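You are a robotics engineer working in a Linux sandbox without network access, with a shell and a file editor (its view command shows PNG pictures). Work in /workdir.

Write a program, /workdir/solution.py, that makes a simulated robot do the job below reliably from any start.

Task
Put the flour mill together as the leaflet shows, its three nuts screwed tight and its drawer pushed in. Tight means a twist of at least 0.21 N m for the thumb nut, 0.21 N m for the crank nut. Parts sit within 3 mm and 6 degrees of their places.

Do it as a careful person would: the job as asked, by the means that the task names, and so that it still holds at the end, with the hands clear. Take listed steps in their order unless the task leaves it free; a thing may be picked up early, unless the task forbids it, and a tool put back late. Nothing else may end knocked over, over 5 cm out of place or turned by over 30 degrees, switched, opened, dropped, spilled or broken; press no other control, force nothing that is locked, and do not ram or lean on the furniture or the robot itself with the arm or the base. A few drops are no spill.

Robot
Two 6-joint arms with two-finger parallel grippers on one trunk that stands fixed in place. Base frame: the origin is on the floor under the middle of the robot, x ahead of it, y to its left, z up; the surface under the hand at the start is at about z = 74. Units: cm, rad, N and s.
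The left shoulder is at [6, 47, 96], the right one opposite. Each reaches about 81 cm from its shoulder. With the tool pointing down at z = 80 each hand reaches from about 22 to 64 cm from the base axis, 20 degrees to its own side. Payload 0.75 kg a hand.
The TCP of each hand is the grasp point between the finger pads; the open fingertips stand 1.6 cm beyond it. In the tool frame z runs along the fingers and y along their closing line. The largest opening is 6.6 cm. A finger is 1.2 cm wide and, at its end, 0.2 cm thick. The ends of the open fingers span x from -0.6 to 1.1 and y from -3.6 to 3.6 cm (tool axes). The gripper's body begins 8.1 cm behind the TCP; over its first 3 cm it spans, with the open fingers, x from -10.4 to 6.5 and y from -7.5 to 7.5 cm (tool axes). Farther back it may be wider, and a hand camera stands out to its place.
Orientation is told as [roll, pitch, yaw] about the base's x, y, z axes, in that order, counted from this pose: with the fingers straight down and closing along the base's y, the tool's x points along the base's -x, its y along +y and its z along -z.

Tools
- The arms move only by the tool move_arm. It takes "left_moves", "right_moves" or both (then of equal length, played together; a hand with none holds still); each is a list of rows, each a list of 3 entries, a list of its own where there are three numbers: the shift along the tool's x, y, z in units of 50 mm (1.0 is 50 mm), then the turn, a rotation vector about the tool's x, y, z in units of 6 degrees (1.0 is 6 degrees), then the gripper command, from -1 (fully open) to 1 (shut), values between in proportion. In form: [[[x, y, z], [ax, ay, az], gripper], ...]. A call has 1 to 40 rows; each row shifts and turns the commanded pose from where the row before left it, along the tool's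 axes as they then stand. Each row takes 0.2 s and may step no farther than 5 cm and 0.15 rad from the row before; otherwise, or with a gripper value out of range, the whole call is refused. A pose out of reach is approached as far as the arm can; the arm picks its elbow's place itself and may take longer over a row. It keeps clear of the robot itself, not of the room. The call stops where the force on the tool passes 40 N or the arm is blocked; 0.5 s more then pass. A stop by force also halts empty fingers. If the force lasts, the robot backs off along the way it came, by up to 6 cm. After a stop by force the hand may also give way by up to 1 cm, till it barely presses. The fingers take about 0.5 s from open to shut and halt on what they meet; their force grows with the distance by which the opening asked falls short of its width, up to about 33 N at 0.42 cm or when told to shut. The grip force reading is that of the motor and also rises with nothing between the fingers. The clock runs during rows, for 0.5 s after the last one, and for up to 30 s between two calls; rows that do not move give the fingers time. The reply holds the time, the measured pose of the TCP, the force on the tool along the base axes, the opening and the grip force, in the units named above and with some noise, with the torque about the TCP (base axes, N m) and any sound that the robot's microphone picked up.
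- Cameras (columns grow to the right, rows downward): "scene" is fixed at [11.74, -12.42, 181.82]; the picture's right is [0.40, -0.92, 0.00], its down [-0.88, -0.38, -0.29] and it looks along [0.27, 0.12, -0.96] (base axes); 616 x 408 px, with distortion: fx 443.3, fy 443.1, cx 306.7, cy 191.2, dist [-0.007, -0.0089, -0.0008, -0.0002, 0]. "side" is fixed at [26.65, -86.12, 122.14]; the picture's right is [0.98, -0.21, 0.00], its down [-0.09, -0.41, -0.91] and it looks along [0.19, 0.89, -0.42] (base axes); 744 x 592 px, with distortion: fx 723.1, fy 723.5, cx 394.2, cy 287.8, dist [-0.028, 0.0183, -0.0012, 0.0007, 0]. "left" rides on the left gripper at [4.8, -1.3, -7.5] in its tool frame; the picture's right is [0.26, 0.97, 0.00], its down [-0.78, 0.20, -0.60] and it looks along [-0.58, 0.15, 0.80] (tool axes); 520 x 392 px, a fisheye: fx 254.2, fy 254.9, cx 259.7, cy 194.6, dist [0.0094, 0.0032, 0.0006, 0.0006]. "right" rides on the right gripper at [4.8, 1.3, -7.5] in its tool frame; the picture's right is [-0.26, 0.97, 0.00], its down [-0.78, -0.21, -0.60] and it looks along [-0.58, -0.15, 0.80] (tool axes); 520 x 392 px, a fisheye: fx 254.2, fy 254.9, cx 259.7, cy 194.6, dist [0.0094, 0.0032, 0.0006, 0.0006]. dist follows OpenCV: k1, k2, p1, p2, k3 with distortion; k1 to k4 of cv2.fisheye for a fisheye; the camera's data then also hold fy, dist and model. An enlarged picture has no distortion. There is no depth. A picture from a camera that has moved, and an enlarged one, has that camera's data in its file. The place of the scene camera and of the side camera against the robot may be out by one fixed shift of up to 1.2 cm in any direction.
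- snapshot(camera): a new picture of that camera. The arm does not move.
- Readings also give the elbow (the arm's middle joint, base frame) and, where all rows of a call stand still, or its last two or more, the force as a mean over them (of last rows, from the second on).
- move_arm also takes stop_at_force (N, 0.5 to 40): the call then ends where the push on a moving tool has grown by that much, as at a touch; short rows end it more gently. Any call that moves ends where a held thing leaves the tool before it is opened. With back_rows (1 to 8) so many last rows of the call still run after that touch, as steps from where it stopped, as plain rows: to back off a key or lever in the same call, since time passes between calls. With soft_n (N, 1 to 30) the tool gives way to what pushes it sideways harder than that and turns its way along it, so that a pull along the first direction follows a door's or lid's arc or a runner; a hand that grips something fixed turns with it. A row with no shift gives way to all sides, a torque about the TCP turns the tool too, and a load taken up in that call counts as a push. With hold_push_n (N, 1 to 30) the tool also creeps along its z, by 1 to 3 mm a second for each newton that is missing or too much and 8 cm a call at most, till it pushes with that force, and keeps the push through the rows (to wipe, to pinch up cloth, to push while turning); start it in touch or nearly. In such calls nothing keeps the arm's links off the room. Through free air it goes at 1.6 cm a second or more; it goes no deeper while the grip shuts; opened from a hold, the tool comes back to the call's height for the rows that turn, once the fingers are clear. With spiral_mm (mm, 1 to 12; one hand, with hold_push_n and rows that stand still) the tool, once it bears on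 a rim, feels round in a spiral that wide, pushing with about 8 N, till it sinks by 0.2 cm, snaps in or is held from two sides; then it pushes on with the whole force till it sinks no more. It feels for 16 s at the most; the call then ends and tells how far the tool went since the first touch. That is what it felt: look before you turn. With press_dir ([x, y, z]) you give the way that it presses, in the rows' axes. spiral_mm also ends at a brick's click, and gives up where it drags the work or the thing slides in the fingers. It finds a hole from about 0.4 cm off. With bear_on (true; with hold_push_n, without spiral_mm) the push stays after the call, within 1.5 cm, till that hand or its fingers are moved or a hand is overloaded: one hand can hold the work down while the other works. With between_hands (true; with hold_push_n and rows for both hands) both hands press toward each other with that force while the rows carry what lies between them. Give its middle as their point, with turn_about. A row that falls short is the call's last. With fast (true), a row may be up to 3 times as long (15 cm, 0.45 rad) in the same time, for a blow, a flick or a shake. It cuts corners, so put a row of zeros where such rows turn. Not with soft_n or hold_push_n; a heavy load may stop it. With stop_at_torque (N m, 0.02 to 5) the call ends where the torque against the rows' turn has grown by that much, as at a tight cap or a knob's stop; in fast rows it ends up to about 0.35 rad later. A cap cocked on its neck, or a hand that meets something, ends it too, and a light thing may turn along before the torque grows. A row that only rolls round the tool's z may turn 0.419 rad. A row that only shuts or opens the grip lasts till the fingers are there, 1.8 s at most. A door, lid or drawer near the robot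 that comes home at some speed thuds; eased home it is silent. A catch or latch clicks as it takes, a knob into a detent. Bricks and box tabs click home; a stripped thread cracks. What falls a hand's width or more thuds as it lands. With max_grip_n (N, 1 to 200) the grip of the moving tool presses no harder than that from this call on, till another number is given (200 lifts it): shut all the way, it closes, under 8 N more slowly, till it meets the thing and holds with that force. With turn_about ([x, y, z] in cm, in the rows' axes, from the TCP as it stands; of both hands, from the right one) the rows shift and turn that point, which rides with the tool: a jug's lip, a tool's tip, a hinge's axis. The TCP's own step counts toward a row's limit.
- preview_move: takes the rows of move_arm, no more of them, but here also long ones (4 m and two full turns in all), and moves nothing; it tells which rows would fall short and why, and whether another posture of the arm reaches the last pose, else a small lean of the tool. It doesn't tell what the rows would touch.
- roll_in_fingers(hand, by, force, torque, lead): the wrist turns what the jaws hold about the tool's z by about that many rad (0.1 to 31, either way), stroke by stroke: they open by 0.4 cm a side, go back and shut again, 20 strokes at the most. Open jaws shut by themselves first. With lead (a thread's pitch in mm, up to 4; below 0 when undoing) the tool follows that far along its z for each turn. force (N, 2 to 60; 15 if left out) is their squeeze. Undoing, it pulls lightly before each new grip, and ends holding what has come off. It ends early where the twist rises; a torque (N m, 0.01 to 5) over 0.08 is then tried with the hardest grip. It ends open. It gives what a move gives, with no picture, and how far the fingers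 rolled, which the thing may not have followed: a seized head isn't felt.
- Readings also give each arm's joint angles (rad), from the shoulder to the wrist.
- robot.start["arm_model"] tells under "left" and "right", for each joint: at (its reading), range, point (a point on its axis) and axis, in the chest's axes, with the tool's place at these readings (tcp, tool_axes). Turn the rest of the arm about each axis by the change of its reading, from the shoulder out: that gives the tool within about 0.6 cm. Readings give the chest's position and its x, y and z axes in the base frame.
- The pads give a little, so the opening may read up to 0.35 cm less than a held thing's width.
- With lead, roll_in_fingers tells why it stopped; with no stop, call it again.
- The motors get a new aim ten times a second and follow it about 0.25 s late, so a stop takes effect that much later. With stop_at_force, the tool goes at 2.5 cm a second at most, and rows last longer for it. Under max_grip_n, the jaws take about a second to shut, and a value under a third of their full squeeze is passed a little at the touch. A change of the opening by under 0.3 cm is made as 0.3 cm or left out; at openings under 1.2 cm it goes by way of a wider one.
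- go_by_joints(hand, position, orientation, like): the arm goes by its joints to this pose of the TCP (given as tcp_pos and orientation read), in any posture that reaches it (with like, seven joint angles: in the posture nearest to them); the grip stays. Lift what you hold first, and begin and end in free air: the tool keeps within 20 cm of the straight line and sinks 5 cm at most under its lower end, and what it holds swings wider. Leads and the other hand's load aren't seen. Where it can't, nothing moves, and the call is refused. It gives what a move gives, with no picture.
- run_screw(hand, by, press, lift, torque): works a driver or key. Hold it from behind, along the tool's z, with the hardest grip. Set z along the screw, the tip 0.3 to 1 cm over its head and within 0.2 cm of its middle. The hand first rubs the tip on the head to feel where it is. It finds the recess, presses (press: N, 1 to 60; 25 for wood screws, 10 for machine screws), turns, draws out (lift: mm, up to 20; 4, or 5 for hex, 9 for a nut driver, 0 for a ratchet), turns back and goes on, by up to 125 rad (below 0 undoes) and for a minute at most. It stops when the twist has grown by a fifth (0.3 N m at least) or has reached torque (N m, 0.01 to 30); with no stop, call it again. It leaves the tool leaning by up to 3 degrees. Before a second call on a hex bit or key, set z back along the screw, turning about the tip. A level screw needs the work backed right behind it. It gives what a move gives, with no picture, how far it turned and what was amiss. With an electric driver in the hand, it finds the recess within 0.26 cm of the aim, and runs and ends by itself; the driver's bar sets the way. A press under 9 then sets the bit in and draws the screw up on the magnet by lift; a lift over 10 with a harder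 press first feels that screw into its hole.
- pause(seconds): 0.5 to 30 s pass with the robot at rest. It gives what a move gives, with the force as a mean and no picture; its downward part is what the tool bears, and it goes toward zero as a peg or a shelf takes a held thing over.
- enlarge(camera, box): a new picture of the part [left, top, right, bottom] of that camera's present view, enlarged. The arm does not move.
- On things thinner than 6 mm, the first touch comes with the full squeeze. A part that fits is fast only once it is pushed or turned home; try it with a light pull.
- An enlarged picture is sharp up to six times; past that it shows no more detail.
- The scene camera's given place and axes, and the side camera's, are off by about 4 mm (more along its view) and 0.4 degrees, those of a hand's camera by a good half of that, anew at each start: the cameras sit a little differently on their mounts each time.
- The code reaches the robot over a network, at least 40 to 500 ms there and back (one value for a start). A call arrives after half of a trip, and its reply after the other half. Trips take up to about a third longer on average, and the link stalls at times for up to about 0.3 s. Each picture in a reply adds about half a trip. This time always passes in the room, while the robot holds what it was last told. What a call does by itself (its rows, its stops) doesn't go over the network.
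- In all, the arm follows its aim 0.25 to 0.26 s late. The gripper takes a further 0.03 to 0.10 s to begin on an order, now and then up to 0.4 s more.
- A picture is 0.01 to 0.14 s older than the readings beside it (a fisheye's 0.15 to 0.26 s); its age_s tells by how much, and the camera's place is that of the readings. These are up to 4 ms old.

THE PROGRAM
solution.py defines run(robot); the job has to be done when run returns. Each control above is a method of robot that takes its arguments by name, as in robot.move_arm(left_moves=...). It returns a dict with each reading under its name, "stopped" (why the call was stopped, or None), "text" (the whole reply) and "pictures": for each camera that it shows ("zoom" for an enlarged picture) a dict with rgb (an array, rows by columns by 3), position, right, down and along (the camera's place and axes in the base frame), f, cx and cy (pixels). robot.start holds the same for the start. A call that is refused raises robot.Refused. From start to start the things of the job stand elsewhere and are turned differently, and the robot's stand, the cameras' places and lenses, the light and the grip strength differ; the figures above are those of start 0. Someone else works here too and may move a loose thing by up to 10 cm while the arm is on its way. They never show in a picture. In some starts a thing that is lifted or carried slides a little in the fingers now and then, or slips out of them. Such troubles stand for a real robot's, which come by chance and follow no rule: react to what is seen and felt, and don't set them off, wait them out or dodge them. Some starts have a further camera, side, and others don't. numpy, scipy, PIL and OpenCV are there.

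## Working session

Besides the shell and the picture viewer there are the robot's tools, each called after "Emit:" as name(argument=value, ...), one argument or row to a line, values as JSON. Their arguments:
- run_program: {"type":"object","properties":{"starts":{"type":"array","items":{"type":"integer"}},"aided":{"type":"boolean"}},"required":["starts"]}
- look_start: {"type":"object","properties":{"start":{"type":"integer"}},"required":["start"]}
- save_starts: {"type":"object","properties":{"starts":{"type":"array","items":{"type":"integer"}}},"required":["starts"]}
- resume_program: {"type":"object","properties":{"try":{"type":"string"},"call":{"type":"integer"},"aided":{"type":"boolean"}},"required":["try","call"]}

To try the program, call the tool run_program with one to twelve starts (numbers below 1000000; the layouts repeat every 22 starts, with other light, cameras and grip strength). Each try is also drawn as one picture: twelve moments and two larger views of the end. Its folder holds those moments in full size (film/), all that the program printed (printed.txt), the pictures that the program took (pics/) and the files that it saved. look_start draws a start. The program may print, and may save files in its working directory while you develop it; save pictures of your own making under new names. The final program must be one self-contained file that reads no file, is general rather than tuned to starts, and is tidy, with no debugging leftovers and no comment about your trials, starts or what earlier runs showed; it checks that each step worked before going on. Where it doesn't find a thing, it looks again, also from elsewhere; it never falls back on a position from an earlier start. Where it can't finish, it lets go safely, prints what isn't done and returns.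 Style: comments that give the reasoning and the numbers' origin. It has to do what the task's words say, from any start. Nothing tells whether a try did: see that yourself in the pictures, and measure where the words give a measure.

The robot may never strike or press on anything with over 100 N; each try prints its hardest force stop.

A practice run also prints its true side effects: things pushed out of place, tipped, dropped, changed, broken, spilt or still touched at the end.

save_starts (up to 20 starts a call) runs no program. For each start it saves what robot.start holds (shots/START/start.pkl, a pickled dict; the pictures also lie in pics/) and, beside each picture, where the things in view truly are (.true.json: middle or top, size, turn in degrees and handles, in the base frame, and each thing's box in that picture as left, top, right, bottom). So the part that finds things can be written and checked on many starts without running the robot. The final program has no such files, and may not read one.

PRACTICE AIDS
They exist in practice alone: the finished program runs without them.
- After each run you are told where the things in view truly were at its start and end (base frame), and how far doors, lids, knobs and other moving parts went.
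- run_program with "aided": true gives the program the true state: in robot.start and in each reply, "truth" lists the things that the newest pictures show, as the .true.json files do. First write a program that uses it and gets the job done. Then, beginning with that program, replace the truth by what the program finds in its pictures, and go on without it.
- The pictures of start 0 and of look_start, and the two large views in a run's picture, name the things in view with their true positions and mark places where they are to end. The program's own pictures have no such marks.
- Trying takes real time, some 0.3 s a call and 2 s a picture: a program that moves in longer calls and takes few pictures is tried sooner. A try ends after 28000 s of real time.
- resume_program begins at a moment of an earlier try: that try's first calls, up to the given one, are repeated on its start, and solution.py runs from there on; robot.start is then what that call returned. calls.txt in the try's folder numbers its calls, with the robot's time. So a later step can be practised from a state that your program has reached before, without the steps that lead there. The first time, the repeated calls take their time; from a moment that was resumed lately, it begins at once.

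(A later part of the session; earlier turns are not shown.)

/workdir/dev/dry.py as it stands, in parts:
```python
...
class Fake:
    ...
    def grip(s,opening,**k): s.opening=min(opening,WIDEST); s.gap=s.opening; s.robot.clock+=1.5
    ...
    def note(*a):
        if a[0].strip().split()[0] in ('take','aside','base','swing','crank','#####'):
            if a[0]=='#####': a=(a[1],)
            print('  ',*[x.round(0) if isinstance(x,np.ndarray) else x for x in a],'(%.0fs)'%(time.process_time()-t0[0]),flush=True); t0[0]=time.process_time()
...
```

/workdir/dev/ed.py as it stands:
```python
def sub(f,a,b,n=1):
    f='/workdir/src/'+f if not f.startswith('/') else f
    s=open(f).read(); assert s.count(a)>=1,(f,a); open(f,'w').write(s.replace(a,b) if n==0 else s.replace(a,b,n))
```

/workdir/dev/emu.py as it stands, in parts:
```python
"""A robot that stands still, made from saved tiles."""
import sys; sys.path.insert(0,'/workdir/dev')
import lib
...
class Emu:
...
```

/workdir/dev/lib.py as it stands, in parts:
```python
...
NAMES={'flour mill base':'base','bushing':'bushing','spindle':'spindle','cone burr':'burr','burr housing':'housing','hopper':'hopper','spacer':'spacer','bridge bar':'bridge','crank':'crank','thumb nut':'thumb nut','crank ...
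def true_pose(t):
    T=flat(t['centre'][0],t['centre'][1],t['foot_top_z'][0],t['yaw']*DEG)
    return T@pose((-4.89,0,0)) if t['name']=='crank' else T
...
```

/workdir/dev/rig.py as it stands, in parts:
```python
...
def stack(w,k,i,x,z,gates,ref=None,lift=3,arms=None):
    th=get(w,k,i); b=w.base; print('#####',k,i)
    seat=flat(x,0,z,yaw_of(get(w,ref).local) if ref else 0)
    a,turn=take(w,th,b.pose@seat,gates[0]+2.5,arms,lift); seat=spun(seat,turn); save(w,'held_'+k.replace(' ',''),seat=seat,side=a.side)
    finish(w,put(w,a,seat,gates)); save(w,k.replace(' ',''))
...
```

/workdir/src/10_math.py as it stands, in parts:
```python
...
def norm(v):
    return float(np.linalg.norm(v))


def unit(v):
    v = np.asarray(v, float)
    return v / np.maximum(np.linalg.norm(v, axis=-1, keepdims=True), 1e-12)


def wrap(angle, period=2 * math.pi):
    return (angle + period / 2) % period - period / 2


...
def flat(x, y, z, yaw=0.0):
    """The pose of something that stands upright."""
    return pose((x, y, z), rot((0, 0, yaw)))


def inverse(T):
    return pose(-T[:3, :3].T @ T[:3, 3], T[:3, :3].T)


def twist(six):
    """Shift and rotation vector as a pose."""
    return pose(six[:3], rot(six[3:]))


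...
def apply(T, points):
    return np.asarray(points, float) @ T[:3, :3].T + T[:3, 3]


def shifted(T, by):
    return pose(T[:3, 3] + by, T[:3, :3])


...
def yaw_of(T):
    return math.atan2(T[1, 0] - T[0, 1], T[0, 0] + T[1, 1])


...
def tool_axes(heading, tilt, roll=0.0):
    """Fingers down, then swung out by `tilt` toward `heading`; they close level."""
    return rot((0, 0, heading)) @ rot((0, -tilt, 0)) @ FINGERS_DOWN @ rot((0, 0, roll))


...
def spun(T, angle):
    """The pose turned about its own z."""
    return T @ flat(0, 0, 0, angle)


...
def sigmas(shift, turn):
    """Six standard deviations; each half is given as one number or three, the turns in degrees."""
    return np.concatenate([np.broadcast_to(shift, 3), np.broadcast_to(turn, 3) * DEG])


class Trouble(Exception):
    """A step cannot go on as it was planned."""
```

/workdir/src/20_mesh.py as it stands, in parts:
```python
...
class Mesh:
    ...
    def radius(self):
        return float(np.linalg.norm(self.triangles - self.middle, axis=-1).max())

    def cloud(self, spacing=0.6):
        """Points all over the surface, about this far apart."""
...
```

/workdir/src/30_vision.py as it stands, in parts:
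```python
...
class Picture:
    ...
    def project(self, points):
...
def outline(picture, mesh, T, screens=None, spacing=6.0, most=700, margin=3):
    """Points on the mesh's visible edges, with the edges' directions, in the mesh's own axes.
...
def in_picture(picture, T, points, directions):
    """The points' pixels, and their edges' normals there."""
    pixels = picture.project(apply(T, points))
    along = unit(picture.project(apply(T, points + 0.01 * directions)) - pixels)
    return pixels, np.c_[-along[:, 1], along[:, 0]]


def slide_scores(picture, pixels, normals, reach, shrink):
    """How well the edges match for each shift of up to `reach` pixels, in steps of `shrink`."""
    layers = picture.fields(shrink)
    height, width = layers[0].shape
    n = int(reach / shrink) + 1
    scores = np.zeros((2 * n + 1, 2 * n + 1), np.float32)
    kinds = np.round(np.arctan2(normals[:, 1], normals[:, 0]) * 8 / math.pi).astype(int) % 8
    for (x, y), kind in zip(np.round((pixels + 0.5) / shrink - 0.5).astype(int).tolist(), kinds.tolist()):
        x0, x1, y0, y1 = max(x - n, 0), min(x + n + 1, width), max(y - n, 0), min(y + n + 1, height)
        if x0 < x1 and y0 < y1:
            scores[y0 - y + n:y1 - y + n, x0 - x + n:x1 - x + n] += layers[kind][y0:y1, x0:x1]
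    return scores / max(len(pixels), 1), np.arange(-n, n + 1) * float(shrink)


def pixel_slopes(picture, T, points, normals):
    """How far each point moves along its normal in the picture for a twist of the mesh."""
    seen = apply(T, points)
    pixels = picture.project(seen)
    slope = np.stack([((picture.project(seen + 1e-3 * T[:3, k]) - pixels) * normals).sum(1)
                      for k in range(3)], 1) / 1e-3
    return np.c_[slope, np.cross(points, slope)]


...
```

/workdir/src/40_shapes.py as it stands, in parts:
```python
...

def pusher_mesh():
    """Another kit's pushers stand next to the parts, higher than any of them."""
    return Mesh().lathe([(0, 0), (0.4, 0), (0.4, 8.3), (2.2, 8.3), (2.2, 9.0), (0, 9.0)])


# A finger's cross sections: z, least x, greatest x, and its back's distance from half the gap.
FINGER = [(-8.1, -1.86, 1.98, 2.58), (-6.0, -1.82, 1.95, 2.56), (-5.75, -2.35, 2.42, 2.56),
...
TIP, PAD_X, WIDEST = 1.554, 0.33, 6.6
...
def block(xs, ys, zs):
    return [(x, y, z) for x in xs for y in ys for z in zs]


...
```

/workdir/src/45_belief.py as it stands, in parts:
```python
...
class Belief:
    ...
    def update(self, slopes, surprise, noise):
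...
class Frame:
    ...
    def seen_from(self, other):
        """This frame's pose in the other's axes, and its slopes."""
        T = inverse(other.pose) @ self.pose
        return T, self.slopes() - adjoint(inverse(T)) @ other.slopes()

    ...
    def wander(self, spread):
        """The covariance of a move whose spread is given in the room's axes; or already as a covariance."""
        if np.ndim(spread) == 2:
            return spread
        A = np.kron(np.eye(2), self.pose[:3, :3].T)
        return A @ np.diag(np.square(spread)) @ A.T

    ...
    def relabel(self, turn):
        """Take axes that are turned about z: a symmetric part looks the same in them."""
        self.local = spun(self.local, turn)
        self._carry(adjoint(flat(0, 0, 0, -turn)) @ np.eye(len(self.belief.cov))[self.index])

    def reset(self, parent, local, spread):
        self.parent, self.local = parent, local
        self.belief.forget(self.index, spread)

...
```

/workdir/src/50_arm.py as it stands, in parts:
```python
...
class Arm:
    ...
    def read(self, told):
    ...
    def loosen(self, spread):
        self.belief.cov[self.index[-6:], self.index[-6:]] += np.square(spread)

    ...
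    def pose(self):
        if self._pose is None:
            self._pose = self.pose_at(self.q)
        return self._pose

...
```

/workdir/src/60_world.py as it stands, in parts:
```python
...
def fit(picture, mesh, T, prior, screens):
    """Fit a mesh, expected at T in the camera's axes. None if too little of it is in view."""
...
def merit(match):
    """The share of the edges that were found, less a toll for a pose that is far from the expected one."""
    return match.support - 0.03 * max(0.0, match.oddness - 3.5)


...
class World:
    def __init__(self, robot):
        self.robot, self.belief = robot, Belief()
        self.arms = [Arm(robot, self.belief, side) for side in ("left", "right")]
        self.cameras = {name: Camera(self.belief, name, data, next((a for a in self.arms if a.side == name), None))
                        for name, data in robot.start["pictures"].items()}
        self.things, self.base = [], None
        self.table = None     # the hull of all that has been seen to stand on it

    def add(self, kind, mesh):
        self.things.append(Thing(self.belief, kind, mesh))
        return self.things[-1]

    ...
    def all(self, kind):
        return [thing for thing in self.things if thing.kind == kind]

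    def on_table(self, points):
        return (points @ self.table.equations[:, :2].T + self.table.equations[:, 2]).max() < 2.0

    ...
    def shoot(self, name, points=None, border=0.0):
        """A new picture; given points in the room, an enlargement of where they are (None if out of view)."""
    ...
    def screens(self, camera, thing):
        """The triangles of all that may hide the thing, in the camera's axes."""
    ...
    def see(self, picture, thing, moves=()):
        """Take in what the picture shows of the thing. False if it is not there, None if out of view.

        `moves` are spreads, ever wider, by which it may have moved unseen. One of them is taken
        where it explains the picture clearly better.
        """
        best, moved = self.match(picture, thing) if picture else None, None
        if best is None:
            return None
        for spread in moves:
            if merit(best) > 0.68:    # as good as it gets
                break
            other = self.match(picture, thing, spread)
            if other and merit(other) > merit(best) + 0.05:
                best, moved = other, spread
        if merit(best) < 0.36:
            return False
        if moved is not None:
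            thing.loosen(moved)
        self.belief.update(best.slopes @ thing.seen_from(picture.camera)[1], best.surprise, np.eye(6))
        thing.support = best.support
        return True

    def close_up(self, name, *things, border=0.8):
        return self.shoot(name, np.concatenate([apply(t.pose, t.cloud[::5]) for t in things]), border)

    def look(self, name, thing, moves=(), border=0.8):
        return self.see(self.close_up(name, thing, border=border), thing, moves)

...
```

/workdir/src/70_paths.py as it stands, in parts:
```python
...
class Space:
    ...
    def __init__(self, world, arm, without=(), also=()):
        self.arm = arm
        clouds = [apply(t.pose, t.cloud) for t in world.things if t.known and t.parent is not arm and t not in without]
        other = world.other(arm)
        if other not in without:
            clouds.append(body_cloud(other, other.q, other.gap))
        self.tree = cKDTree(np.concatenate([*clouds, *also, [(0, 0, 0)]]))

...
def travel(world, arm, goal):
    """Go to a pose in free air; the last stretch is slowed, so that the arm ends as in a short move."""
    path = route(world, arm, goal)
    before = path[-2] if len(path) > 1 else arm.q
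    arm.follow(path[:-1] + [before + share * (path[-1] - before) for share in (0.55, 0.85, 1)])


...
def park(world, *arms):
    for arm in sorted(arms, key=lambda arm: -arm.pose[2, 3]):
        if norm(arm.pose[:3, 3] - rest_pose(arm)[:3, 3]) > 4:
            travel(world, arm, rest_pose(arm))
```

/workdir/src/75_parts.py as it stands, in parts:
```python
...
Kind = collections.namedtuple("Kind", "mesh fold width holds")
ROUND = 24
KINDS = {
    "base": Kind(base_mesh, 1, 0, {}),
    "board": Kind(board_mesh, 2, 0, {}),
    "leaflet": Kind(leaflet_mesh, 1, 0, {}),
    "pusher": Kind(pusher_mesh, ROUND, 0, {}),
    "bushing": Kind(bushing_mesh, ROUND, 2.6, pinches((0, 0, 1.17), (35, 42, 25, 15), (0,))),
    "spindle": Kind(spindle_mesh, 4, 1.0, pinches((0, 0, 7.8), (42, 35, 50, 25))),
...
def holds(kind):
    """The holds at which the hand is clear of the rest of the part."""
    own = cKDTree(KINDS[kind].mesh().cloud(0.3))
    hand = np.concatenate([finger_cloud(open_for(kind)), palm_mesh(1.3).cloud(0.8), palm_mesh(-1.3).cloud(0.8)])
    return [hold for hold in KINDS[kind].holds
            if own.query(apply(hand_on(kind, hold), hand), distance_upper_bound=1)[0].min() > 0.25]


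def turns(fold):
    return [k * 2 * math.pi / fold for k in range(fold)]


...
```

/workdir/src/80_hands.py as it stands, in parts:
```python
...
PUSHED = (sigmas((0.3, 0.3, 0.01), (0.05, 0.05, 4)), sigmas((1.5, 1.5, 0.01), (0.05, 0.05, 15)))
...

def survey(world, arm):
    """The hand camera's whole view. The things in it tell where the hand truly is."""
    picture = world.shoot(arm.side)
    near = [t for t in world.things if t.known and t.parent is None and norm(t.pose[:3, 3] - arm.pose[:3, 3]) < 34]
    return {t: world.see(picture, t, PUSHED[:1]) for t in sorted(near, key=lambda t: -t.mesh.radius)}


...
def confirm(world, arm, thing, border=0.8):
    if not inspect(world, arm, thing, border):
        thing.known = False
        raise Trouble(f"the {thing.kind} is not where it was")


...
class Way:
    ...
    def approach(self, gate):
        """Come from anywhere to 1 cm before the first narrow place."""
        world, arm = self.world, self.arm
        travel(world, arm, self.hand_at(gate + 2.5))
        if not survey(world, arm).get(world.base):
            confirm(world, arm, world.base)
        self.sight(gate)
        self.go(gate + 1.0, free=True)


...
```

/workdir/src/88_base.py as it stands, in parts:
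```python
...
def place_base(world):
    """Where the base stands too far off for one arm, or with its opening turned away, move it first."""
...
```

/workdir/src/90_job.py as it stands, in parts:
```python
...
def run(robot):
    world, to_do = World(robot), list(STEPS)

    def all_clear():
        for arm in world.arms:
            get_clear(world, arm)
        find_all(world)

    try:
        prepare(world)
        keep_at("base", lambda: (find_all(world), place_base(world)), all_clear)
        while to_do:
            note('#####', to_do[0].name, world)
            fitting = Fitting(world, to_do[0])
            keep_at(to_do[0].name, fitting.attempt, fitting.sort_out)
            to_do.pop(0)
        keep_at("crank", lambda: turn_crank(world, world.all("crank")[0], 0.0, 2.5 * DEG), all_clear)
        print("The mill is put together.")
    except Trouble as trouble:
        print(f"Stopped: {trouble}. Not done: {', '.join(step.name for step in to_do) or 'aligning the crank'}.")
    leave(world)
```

View /workdir/pics/m.png

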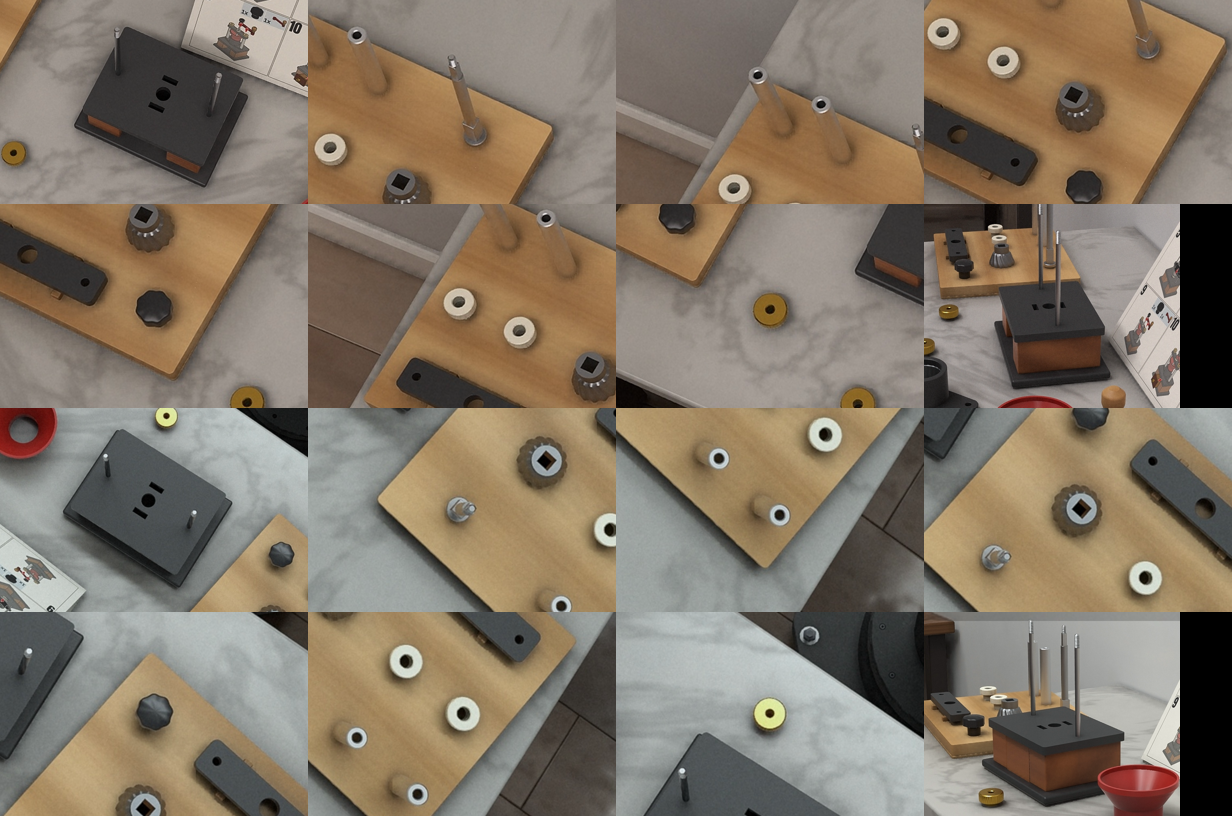

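```bash
cd /workdir; cat > /tmp/e4.py <<'EOF'
import sys,re; sys.path.insert(0,'/workdir/dev')
from ed import sub
s=open('/workdir/src/30_vision.py').read()
a=s.index('def slide_scores'); b=s.index('def pixel_slopes')
s=s[:a]+'''def slide(layers, pixels, reach, shrink):
    """The mean of each point's layer under it, for each shift of up to `reach` pixels in steps of `shrink`."""
    height, width = layers[0].shape
    n = int(reach / shrink) + 1
    sums = np.zeros((2 * n + 1, 2 * n + 1), np.float32)
    for (x, y), layer in zip(np.round((pixels + 0.5) / shrink - 0.5).astype(int).tolist(), layers):
        x0, x1, y0, y1 = max(x - n, 0), min(x + n + 1, width), max(y - n, 0), min(y + n + 1, height)
        if x0 < x1 and y0 < y1:
            sums[y0 - y + n:y1 - y + n, x0 - x + n:x1 - x + n] += layer[y0:y1, x0:x1]
    return sums / len(pixels), np.arange(-n, n + 1) * float(shrink)


def slide_scores(picture, pixels, normals, reach, shrink):
    """How well the edges match the picture's for each shift."""
    fields = picture.fields(shrink)
    kinds = np.round(np.arctan2(normals[:, 1], normals[:, 0]) * 8 / math.pi).astype(int) % 8
    return slide([fields[kind] for kind in kinds], pixels, reach, shrink)


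'''+s[b:]
open('/workdir/src/30_vision.py','w').write(s)
s=open('/workdir/src/40_shapes.py').read()
a=s.index('def pusher_mesh'); b=s.index("# A finger's cross")
open('/workdir/src/40_shapes.py','w').write(s[:a]+s[b:])
sub('75_parts.py','''    "pusher": Kind(pusher_mesh, ROUND, 0, {}),\n''','')
sub('60_world.py','''        self.table = None     # the hull of all that has been seen to stand on it
''','''        self.table = None                 # the hull of all that has been seen to stand on it
        self.fence = np.zeros((0, 3))     # beyond it stand other people's things
''')
sub('60_world.py','''        if moved is not None:
            thing.loosen(moved)
        self.belief.update(best.slopes @ thing.seen_from(picture.camera)[1], best.surprise, np.eye(6))
        thing.support = best.support
        return True
''','''        if moved is not None:
            thing.loosen(moved)
        self.accept(picture, thing, best)
        return True

    def accept(self, picture, thing, match):
        self.belief.update(match.slopes @ thing.seen_from(picture.camera)[1], match.surprise, np.eye(6))
        thing.support = match.support
''')
sub('70_paths.py','[*clouds, *also, [(0, 0, 0)]]','[*clouds, *also, world.fence, [(0, 0, 0)]]')
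sub('80_hands.py','''def survey(world, arm):''','''def survey(world, arm, within=34):''')
sub('80_hands.py','arm.pose[:3, 3]) < 34]','arm.pose[:3, 3]) < within]')
sub('80_hands.py','''    return {t: world.see(picture, t, PUSHED[:1]) for''','''    return picture, {t: world.see(picture, t, PUSHED[:1]) for''')
sub('80_hands.py','if not survey(world, arm).get(world.base):','if not survey(world, arm)[1].get(world.base):')
EOF
python3 /tmp/e4.py
cat > src/81_find.py <<'EOF'
# ---------------------------------------------------------------------------
# Finding things: their outlines and colours are slid over a picture, and the
# best guesses are checked in enlargements
# ---------------------------------------------------------------------------

KIT = ["base", "board", "leaflet", "housing", "drawer", "crank", "hopper", "bridge", "burr", "crank nut",
       "spindle", "spacer", "spacer", "bushing", "bushing", "thumb nut", "thumb nut"]
# The board's pegs, holes and battens, as the places of the parts' feet in its axes.
BOARD_TOP = 2.0
SLOTS = {"bushing": [(-3, 0, BOARD_TOP), (-9, 0, BOARD_TOP)], "spacer": [(-3, 7.5, BOARD_TOP), (-9, 7.5, BOARD_TOP)],
         "burr": [(4.5, -0.5, BOARD_TOP)], "crank nut": [(9, -7, BOARD_TOP)], "spindle": [(7, 7, 0.4)],
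         "bridge": [(-3, -7.5, 2.7)]}
# Colours against the table's, as logarithms: brightness, red over green, green over blue; and their spread.
BLACK = (-0.9, -0.05, -0.08), (0.4, 0.15, 0.2)
STEEL = (-0.3, 0.05, 0.05), (0.6, 0.25, 0.3)      # it mirrors what is around it
RED = (-0.8, 1.1, 0.1), (0.7, 0.45, 0.3)
COLOURS = {"base": BLACK, "housing": BLACK, "bridge": BLACK, "crank nut": BLACK, "hopper": RED, "crank": RED,
           "burr": STEEL, "spindle": STEEL, "spacer": STEEL,
           "board": ((-0.15, 0.2, 0.35), (0.35, 0.12, 0.17)), "drawer": ((-0.55, 0.28, 0.35), (0.5, 0.17, 0.2)),
           "thumb nut": ((-0.1, 0.12, 0.8), (0.6, 0.17, 0.35)), "bushing": ((0.35, -0.02, 0), (0.3, 0.12, 0.17)),
           "leaflet": ((0.4, -0.03, -0.05), (0.3, 0.12, 0.2))}
AREA = (24, 78), (-70, 56)      # x and y: what the arms can reach of the table, and the leaflet behind it
GUESSED = sigmas((0.5, 0.5, 0.6), (0.5, 0.5, 4))


def spots(xs, ys, spacing):
    xs, ys = (np.linspace(low, high, math.ceil((high - low) / spacing) + 1) for low, high in (xs, ys))
    return np.array(block(xs, ys, (TABLE,)))


def colours_at(picture, points):
    """The colours at those of the points in the room that are in the picture."""
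    seen = apply(inverse(picture.camera.pose), points)
    pixels = picture.project(seen)
    x, y = np.round(pixels[picture.holds(pixels) & (seen[:, 2] > 0)]).astype(int).T
    return picture.rgb[y, x].astype(np.float32)


def likeness(rgb, white, kind):
    red, green, blue = np.moveaxis(np.log((rgb + 6.0) / (white + 6.0)), -1, 0)
    middle, spread = COLOURS[kind]
    off = (np.stack([(red + green + blue) / 3, red - green, green - blue], -1) - middle) / spread
    return np.exp(-0.5 * np.square(off).sum(-1)).astype(np.float32)


class Search:
    """Looking for things in what one camera sees from where it is now."""

    def __init__(self, world, name):
        self.world, self.name = world, name
        self.whole = world.shoot(name)
        # Most of the area near the robot is bare table, whatever the light.
        self.white = np.median(colours_at(self.whole, spots((32, 56), (-45, 20), 1.0)), 0)

    def ground(self, place):
        """The height of what is under a place: the table or the board."""
        on_board = any(board.known and (np.abs(apply(inverse(board.pose), place)[:2]) < (12.5, 11)).all()
                       for board in self.world.all("board"))
        return TABLE + BOARD_TOP * on_board

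    def is_taken(self, thing, T):
        """Whether a known thing fills this place."""
        points = apply(T, thing.cloud[::3])
        for other in self.world.things:
            if other.known and other.kind != "board" and norm(other.pose[:3, 3] - T[:3, 3]) < 30:
                apart = cKDTree(apply(other.pose, other.cloud)).query(points, distance_upper_bound=1)[0]
                if np.mean(apart < 0.5) > 0.25:
                    return True
        return False

    def slid(self, picture, colour, thing, T, reach):
        """The best score within `reach` cm of a pose, and the pose that has it."""
        eye = picture.camera.pose
        seen, shrink = inverse(eye) @ T, picture.width // colour.shape[1]
        middle = apply(seen, thing.mesh.middle)
        scale = picture.f / norm(middle)
        points, directions = outline(picture, thing.mesh, seen, None, max(2.0, 0.12 * scale * thing.mesh.radius), 100)
        if len(points) < 12:
            return 0.0, T
        edges, steps = slide_scores(picture, *in_picture(picture, seen, points, directions), reach * scale, shrink)
        inside = picture.project(apply(seen, thing.cloud[::len(thing.cloud) // 40 + 1]))
        scores = edges * (0.1 + slide([colour] * len(inside), inside, reach * scale, shrink)[0])
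        row, column = np.unravel_index(scores.argmax(), scores.shape)
        ray = eye[:3, :3] @ picture.ray(picture.project(middle) + steps[[column, row]])
        before = apply(eye, middle)
        return float(scores.max()), shifted(T, eye[:3, 3] + ray * (before[2] - eye[2, 3]) / min(ray[2], -0.05) - before)

    def colour_layer(self, picture, thing):
        """Where the picture has the thing's colour; shrunk so that a pixel is a twentieth of the thing's radius."""
        scale = picture.f / (picture.camera.pose[2, 3] - TABLE)
        shrink = int(np.clip(scale * thing.mesh.radius / 20, 1, 4))
        size = picture.width // shrink, picture.height // shrink
        return likeness(cv2.resize(picture.rgb, size, interpolation=cv2.INTER_AREA), self.white, thing.kind)

    def in_slots(self, thing):
        colour = self.colour_layer(self.whole, thing)
        return [self.slid(self.whole, colour, thing, spun(board.pose, turn) @ pose(slot), 0.4)
                for board in self.world.all("board") if board.known
                for slot in SLOTS.get(thing.kind, ()) for turn in turns(2)]

    def anywhere(self, picture, thing):
        """Guesses from tiles so small that the thing looks alike all over each."""
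        colour, mesh, eye = self.colour_layer(picture, thing), thing.mesh, picture.camera.pose
        tile = (eye[2, 3] - TABLE) / 10 + mesh.radius / 4
        fold = 2 if thing.kind == "base" else KINDS[thing.kind].fold
        yaws = np.arange(0, 2 * math.pi / fold, 2 * math.pi if fold == ROUND else max(0.6 / mesh.radius, 0.07))
        if thing.kind == "leaflet":      # it faces the robot
            yaws = np.arange(-110, -69, 4) * DEG
        guesses = []
        for spot in spots(*AREA, tile):
            spot[2] = self.ground(spot)
            around = spot + mesh.middle * UP + spots((-tile, tile), (-tile, tile), 0.4) * (1, 1, 0)
            if likeness(colours_at(picture, around), self.white, thing.kind).sum() * 0.4 ** 2 < 0.3 * mesh.radius:
                continue
            for yaw in yaws:
                score, T = self.slid(picture, colour, thing, flat(*spot, yaw) @ pose(-mesh.middle * (1, 1, 0)), 0.7 * tile)
                middle = apply(T, mesh.middle)
                rise = self.ground(middle) - spot[2]
                guesses.append((score, shifted(T, rise * (eye[:3, 3] - middle) / (eye[2, 3] - middle[2]))))
        return guesses

    def check(self, thing, guesses, most=3):
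        """Enlarge the best guesses; True if the thing is at one of them."""
        world, found, tried = self.world, [], []
        for score, T in sorted(guesses, key=lambda guess: -guess[0])[:300]:
            if len(tried) == most or found and (found[0][0] > 0.55 or score < 0.6 * tried[0][0]):
                break
            if any(is_alike(thing, T, other) for _, other in tried) or self.is_taken(thing, T):
                continue
            tried.append((score, T))
            thing.reset(None, T, GUESSED)
            picture = world.close_up(self.name, thing, border=1.5)
            match = picture and fit(picture, thing.mesh, thing.seen_from(picture.camera)[0], thing.wander(GUESSED),
                                    world.screens(picture.camera, thing))
            if match:
                colours = colours_at(picture, apply(T @ twist(match.twist), thing.cloud))
                colour = likeness(colours, self.white, thing.kind).mean()
                note('    guess', thing.kind, T[:3, 3], round(yaw_of(T) / DEG), 'score %.3f merit %.2f colour %.2f n %d' % (score, merit(match), colour, match.count))
                if merit(match) > 0.36 and colour > 0.15:
                    found = sorted(found + [(merit(match), T, picture, match)], key=lambda hit: -hit[0])
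        if found:
            _, T, picture, match = found[0]
            # The guess came from the same camera, so only the height is known beforehand.
            doubt = 0.01 if T[2, 3] < TABLE + 0.1 else 0.05
            thing.reset(None, T, sigmas((10, 10, doubt), (0.1, 0.1, 1 if KINDS[thing.kind].fold == ROUND else 20)))
            world.accept(picture, thing, match)
            thing.known = True
        return thing.known

    def run(self):
        """First in the whole picture, then in enlargements of one stretch of the table after another."""
        world = self.world
        for thing in world.missing():
            self.check(thing, self.in_slots(thing), 2) or self.check(thing, self.anywhere(self.whole, thing))
        if world.missing() and not self.whole.camera.arm:
            pictures = [world.shoot(self.name, spots((x - 13, x + 13), (y - 13, y + 13), 6.5))
                        for x, y, _ in spots((34, 54), (-58, 44), 21)]
            for thing in world.missing():
                self.check(thing, [guess for picture in pictures if picture for guess in self.anywhere(picture, thing)], 4)


def is_alike(thing, A, B):
    """Whether two poses are one guess."""
    turn = wrap(yaw_of(A) - yaw_of(B), 2 * math.pi / KINDS[thing.kind].fold)
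    return norm(apply(A, thing.mesh.middle) - apply(B, thing.mesh.middle)) < 1.5 and abs(turn) < 15 * DEG


def lookout(arm, target):
    """A pose well above everything, from which the hand's camera looks toward a place on the table."""
    way = (target - arm.shoulder) * (1, 1, 0)
    place = arm.shoulder + unit(way) * np.clip(norm(way) - 16, 25, 50)
    return pose((*place[:2], 101), tool_axes(math.atan2(way[1], way[0]), 8 * DEG))


def opening_is_behind(world, pictures):
    """From above the base's ends look alike. Its back is all wood; its front has wood at the sides only."""
    base = world.base
    eyes = [unit(apply(inverse(base.pose), picture.camera.pose[:3, 3]))[1] for picture in pictures]
    best = int(np.argmax(np.abs(eyes)))
    side = math.copysign(5.2, eyes[best])

    def redness(xs):
        red, _, blue = colours_at(pictures[best], apply(base.pose, block(xs, (side,), (2.2, 2.8, 3.4, 4.0)))).T
        return np.median((red - blue) / (red + blue + 20))
    note('    redness', round(eyes[best], 2), redness((-1.5, -0.7, 0, 0.7, 1.5)), redness((-5.5, -4.5, 4.5, 5.5)))
    is_wall = redness((-1.5, -0.7, 0, 0.7, 1.5)) > 0.6 * redness((-5.5, -4.5, 4.5, 5.5))
    return is_wall == (side < 0)


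def get_bearings(world):
    """Let each hand see the base from afar, which takes out most of its arm's error before it goes near anything."""
    pictures = []
    for arm in world.arms:
        park(world, world.other(arm))
        arm.grip(WIDEST)
        travel(world, arm, lookout(arm, world.base.pose[:3, 3]))
        picture, seen = survey(world, arm, 48)
        if not seen.get(world.base):
            confirm(world, arm, world.base)
        pictures.append(picture)
    if opening_is_behind(world, pictures):
        world.base.relabel(math.pi)


def find_all(world):
    """Find whatever is not known: from the fixed cameras, and then with the hands' cameras from above."""
    if not world.things:
        world.base = [world.add(kind, KINDS[kind].mesh()) for kind in KIT][0]
    if not world.missing():
        return
    facing = yaw_of(world.base.pose)
    park(world, *world.arms)
    for thing in world.things:     # one thing that has been moved may not be the only one
        if thing.known and thing.parent is None and world.look("scene", thing, PUSHED[:1]) is False:
            thing.known = False
    for name in ("scene", "side"):
        if world.missing() and name in world.cameras:
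            Search(world, name).run()
    for y in (0, -25, 25, -50, 45):
        arm = world.arms[y < 0]
        if world.missing():
            park(world, world.other(arm))
            travel(world, arm, lookout(arm, np.array((44.0, y, TABLE))))
            survey(world, arm, 48)
            Search(world, arm.side).run()
    for thing in world.missing():
        if thing.kind not in ("board", "leaflet"):     # the job can be done without these
            raise Trouble(f"the {thing.kind} is nowhere to be seen")
        world.things.remove(thing)
    if world.table is None:
        points = np.concatenate([apply(thing.pose, thing.cloud) for thing in world.things if thing.kind != "leaflet"])
        world.table = ConvexHull(points[:, :2])
        # Next to the kit, on the right, stands another one that is up to 11 cm high.
        world.fence = np.array(block(np.arange(26, 70.0), points[:, 1].min() - (5.5, 7, 9, 12), np.arange(TABLE, 86.0)))
    elif abs(wrap(yaw_of(world.base.pose) - facing)) > math.pi / 2:
        world.base.relabel(math.pi)
EOF
python3 - <<'EOF'
import sys; sys.path.insert(0,'/workdir/dev')
from ed import sub
sub('60_world.py','''    def on_table(''','''    def missing(self):
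        return [thing for thing in self.things if not thing.known]

    def on_table(''')
sub('90_job.py','(find_all(world), place_base(world))','(find_all(world), get_bearings(world), place_base(world))')
EOF
cat > dev/testfind.py <<'EOF'
import sys; sys.path.insert(0,'/workdir/dev')
from emu import *
lib.park=lambda *a:None
def no(*a): raise Trouble('travel')
lib.travel=no
for s in map(int,sys.argv[1:]):
    r=Emu(s,side=False); w=World(r); t0=time.process_time(); print('=====',s)
    try: find_all(w)
    except Trouble as e: print('TROUBLE',e)
    off=[]
    for th in w.things:
        c=[t for t in r.truth if NAMES.get(t['name'])==th.kind]
        if not th.known: print('  MISSING',th.kind); continue
        if not c: print('  ',th.kind,th.pose[:3,3],yaw_of(th.pose)/DEG); continue
        t=min(c,key=lambda t:norm(true_pose(t)[:3,3]-th.pose[:3,3])); T=true_pose(t); f=2 if th.kind=='base' else KINDS[th.kind].fold
        off.append((th.kind,th.pose[:3,3]-T[:3,3],0 if f==ROUND else wrap(yaw_of(th.pose)-yaw_of(T),2*math.pi/f)/DEG))
    m=np.median([o[1] for o in off],0); print('  common',m,'time %.0f'%(time.process_time()-t0),'pictures',r.n)
    for k,d,a in off:
        if norm(d-m)>0.45 or abs(a)>3: print('  OFF',k,d-m,round(a))
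EOF
export OMP_NUM_THREADS=1; python3 dev/testfind.py 0
```

```text
===== 0
    guess base [47.25 -1.39 74.  ] 88 score 0.259 merit 0.71 colour 0.77 n 837
    guess board [45.26 31.13 74.  ] 88 score 0.321 merit 0.70 colour 0.71 n 535
    guess leaflet [ 63.79 -20.21  74.  ] -94 score 0.234 merit 0.58 colour 0.68 n 694
    guess housing [29.37 -9.11 74.  ] 149 score 0.350 merit 0.70 colour 0.72 n 695
    guess drawer [ 38.14 -35.    74.  ] 88 score 0.218 merit 0.57 colour 0.60 n 1116
    guess crank [ 49.39 -29.64  74.  ] 88 score 0.127 merit 0.57 colour 0.33 n 510
    guess hopper [ 39.99 -23.14  74.  ] 0 score 0.425 merit 0.61 colour 0.69 n 895
    guess bridge [38.9  35.91 76.69] -93 score 0.303 merit 0.58 colour 0.68 n 559
    guess burr [45.43 27.41 76.01] -93 score 0.271 merit 0.59 colour 0.73 n 263
    guess crank nut [38.75 23.23 76.04] -93 score 0.245 merit 0.78 colour 0.54 n 103
    guess spindle [53.17 24.4  74.42] -93 score 0.210 merit 0.55 colour 0.74 n 328
    guess spacer [54.38 40.51 75.95] -93 score 0.150 merit 0.58 colour 0.63 n 163
    guess spacer [53.83 34.4  75.98] -93 score 0.107 merit 0.56 colour 0.59 n 161
    guess bushing [46.63 34.89 75.98] -93 score 0.326 merit 0.65 colour 0.59 n 273
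    guess bushing [46.79 41.09 75.96] -93 score 0.326 merit 0.65 colour 0.58 n 271
    guess thumb nut [30.7   2.71 74.  ] 0 score 0.265 merit 0.49 colour 0.58 n 258
    guess thumb nut [35.07 12.73 74.  ] 0 score 0.245 merit 0.48 colour 0.56 n 258
    guess thumb nut [35.07 12.73 74.  ] 0 score 0.243 merit 0.48 colour 0.56 n 258
   leaflet [ 62.31 -20.68  73.99] -89.1768379106865
  common [0.35 1.23 0.  ] time 51 pictures 19
  OFF board [ 0.14  0.46 -0.  ] 0
  OFF drawer [-0.17 -0.49 -0.  ] 0
  OFF crank [-0.   -0.45  0.  ] 0
  OFF hopper [-0.04 -0.49  0.  ] 0
```

```bash
cd /workdir; ls; wc -l src/*.py dev/*.py; cat solution.py | head -50
```

```text
data
dev
logs
pics
runs
shots
solution.py
src
src_old
start0
   135 src/10_math.py
   117 src/20_mesh.py
   193 src/30_vision.py
   155 src/40_shapes.py
    89 src/45_belief.py
   292 src/50_arm.py
   228 src/60_world.py
   119 src/70_paths.py
   108 src/75_parts.py
   229 src/80_hands.py
   236 src/81_find.py
    89 src/82_plan.py
   115 src/85_nuts.py
   149 src/87_crank.py
   107 src/88_base.py
   242 src/90_job.py
     7 dev/an1.py
     9 dev/an2.py
     9 dev/an3.py
    14 dev/an4.py
    11 dev/an5.py
    10 dev/an6.py
    89 dev/cad.py
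    48 dev/dry.py
     3 dev/ed.py
    23 dev/emu.py
    75 dev/finger.py
    56 dev/fitcad.py
    51 dev/hid.py
    29 dev/hid2.py
    85 dev/kin0.py
    16 dev/layouts.py
   102 dev/lib.py
    13 dev/meas.py
    11 dev/mont.py
     9 dev/off.py
    12 dev/ov1.py
    12 dev/ovm.py
    51 dev/refit.py
    74 dev/rig.py
     9 dev/showfit.py
    60 dev/test_insert1.py
    19 dev/testfind.py
     8 dev/wm.py
  3518 total
import sys; sys.path.insert(0,'/workdir/dev')
import lib
from lib import *
def run(robot):
    r=Counted(robot); w=World(r); prepare(w)
    out=dict(start={k:v for k,v in robot.start.items() if k not in('pictures','truth')},tiles={},shots={},truth={})
    def pack(d):
        d=dict(d); d['jpg']=cv2.imencode('.jpg',np.asarray(d.pop('rgb'))[...,:3],[1,97])[1]; return d
    def keep(reply):
        for t in reply.get('truth',[]): out['truth'][t['name'],tuple(t['centre'])]=t
    keep(robot.start)
    for a in w.arms: a.settle()
    out['reply']={k:v for k,v in w.arms[1].reply.items() if k not in('pictures','truth')}
    for name in w.cameras:
        rep=r.snapshot(camera=name); keep(rep); out['shots'][name]=pack(rep['pictures'][name])
    for name,size in (('scene',110),('side',200)):
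        if name not in w.cameras: continue
        cam=w.cameras[name]; L=cam.lens
        pts=np.array([(x,y,z) for x in np.arange(24,68,2.) for y in np.arange(-76,56,2.) for z in ((74,) if x>62 else (74,82))])
        px=L.project(apply(inverse(cam.pose),pts)); px=px[L.holds(px,0)]
        cells=sorted(set(map(tuple,(px//(size-6)).astype(int)))); out['tiles'][name]=[]
        for i,j in cells:
            x0,y0=min(i*(size-6),L.width-size),min(j*(size-6),L.height-size); box=[int(x0),int(y0),int(x0+size),int(y0+size)]
            rep=r.enlarge(camera=name,box=box); keep(rep); d=pack(rep['pictures']['zoom']); d['box']=box; out['tiles'][name].append(d)
        print(name,len(cells))
    pickle.dump(out,open('data.pkl','wb'))
```

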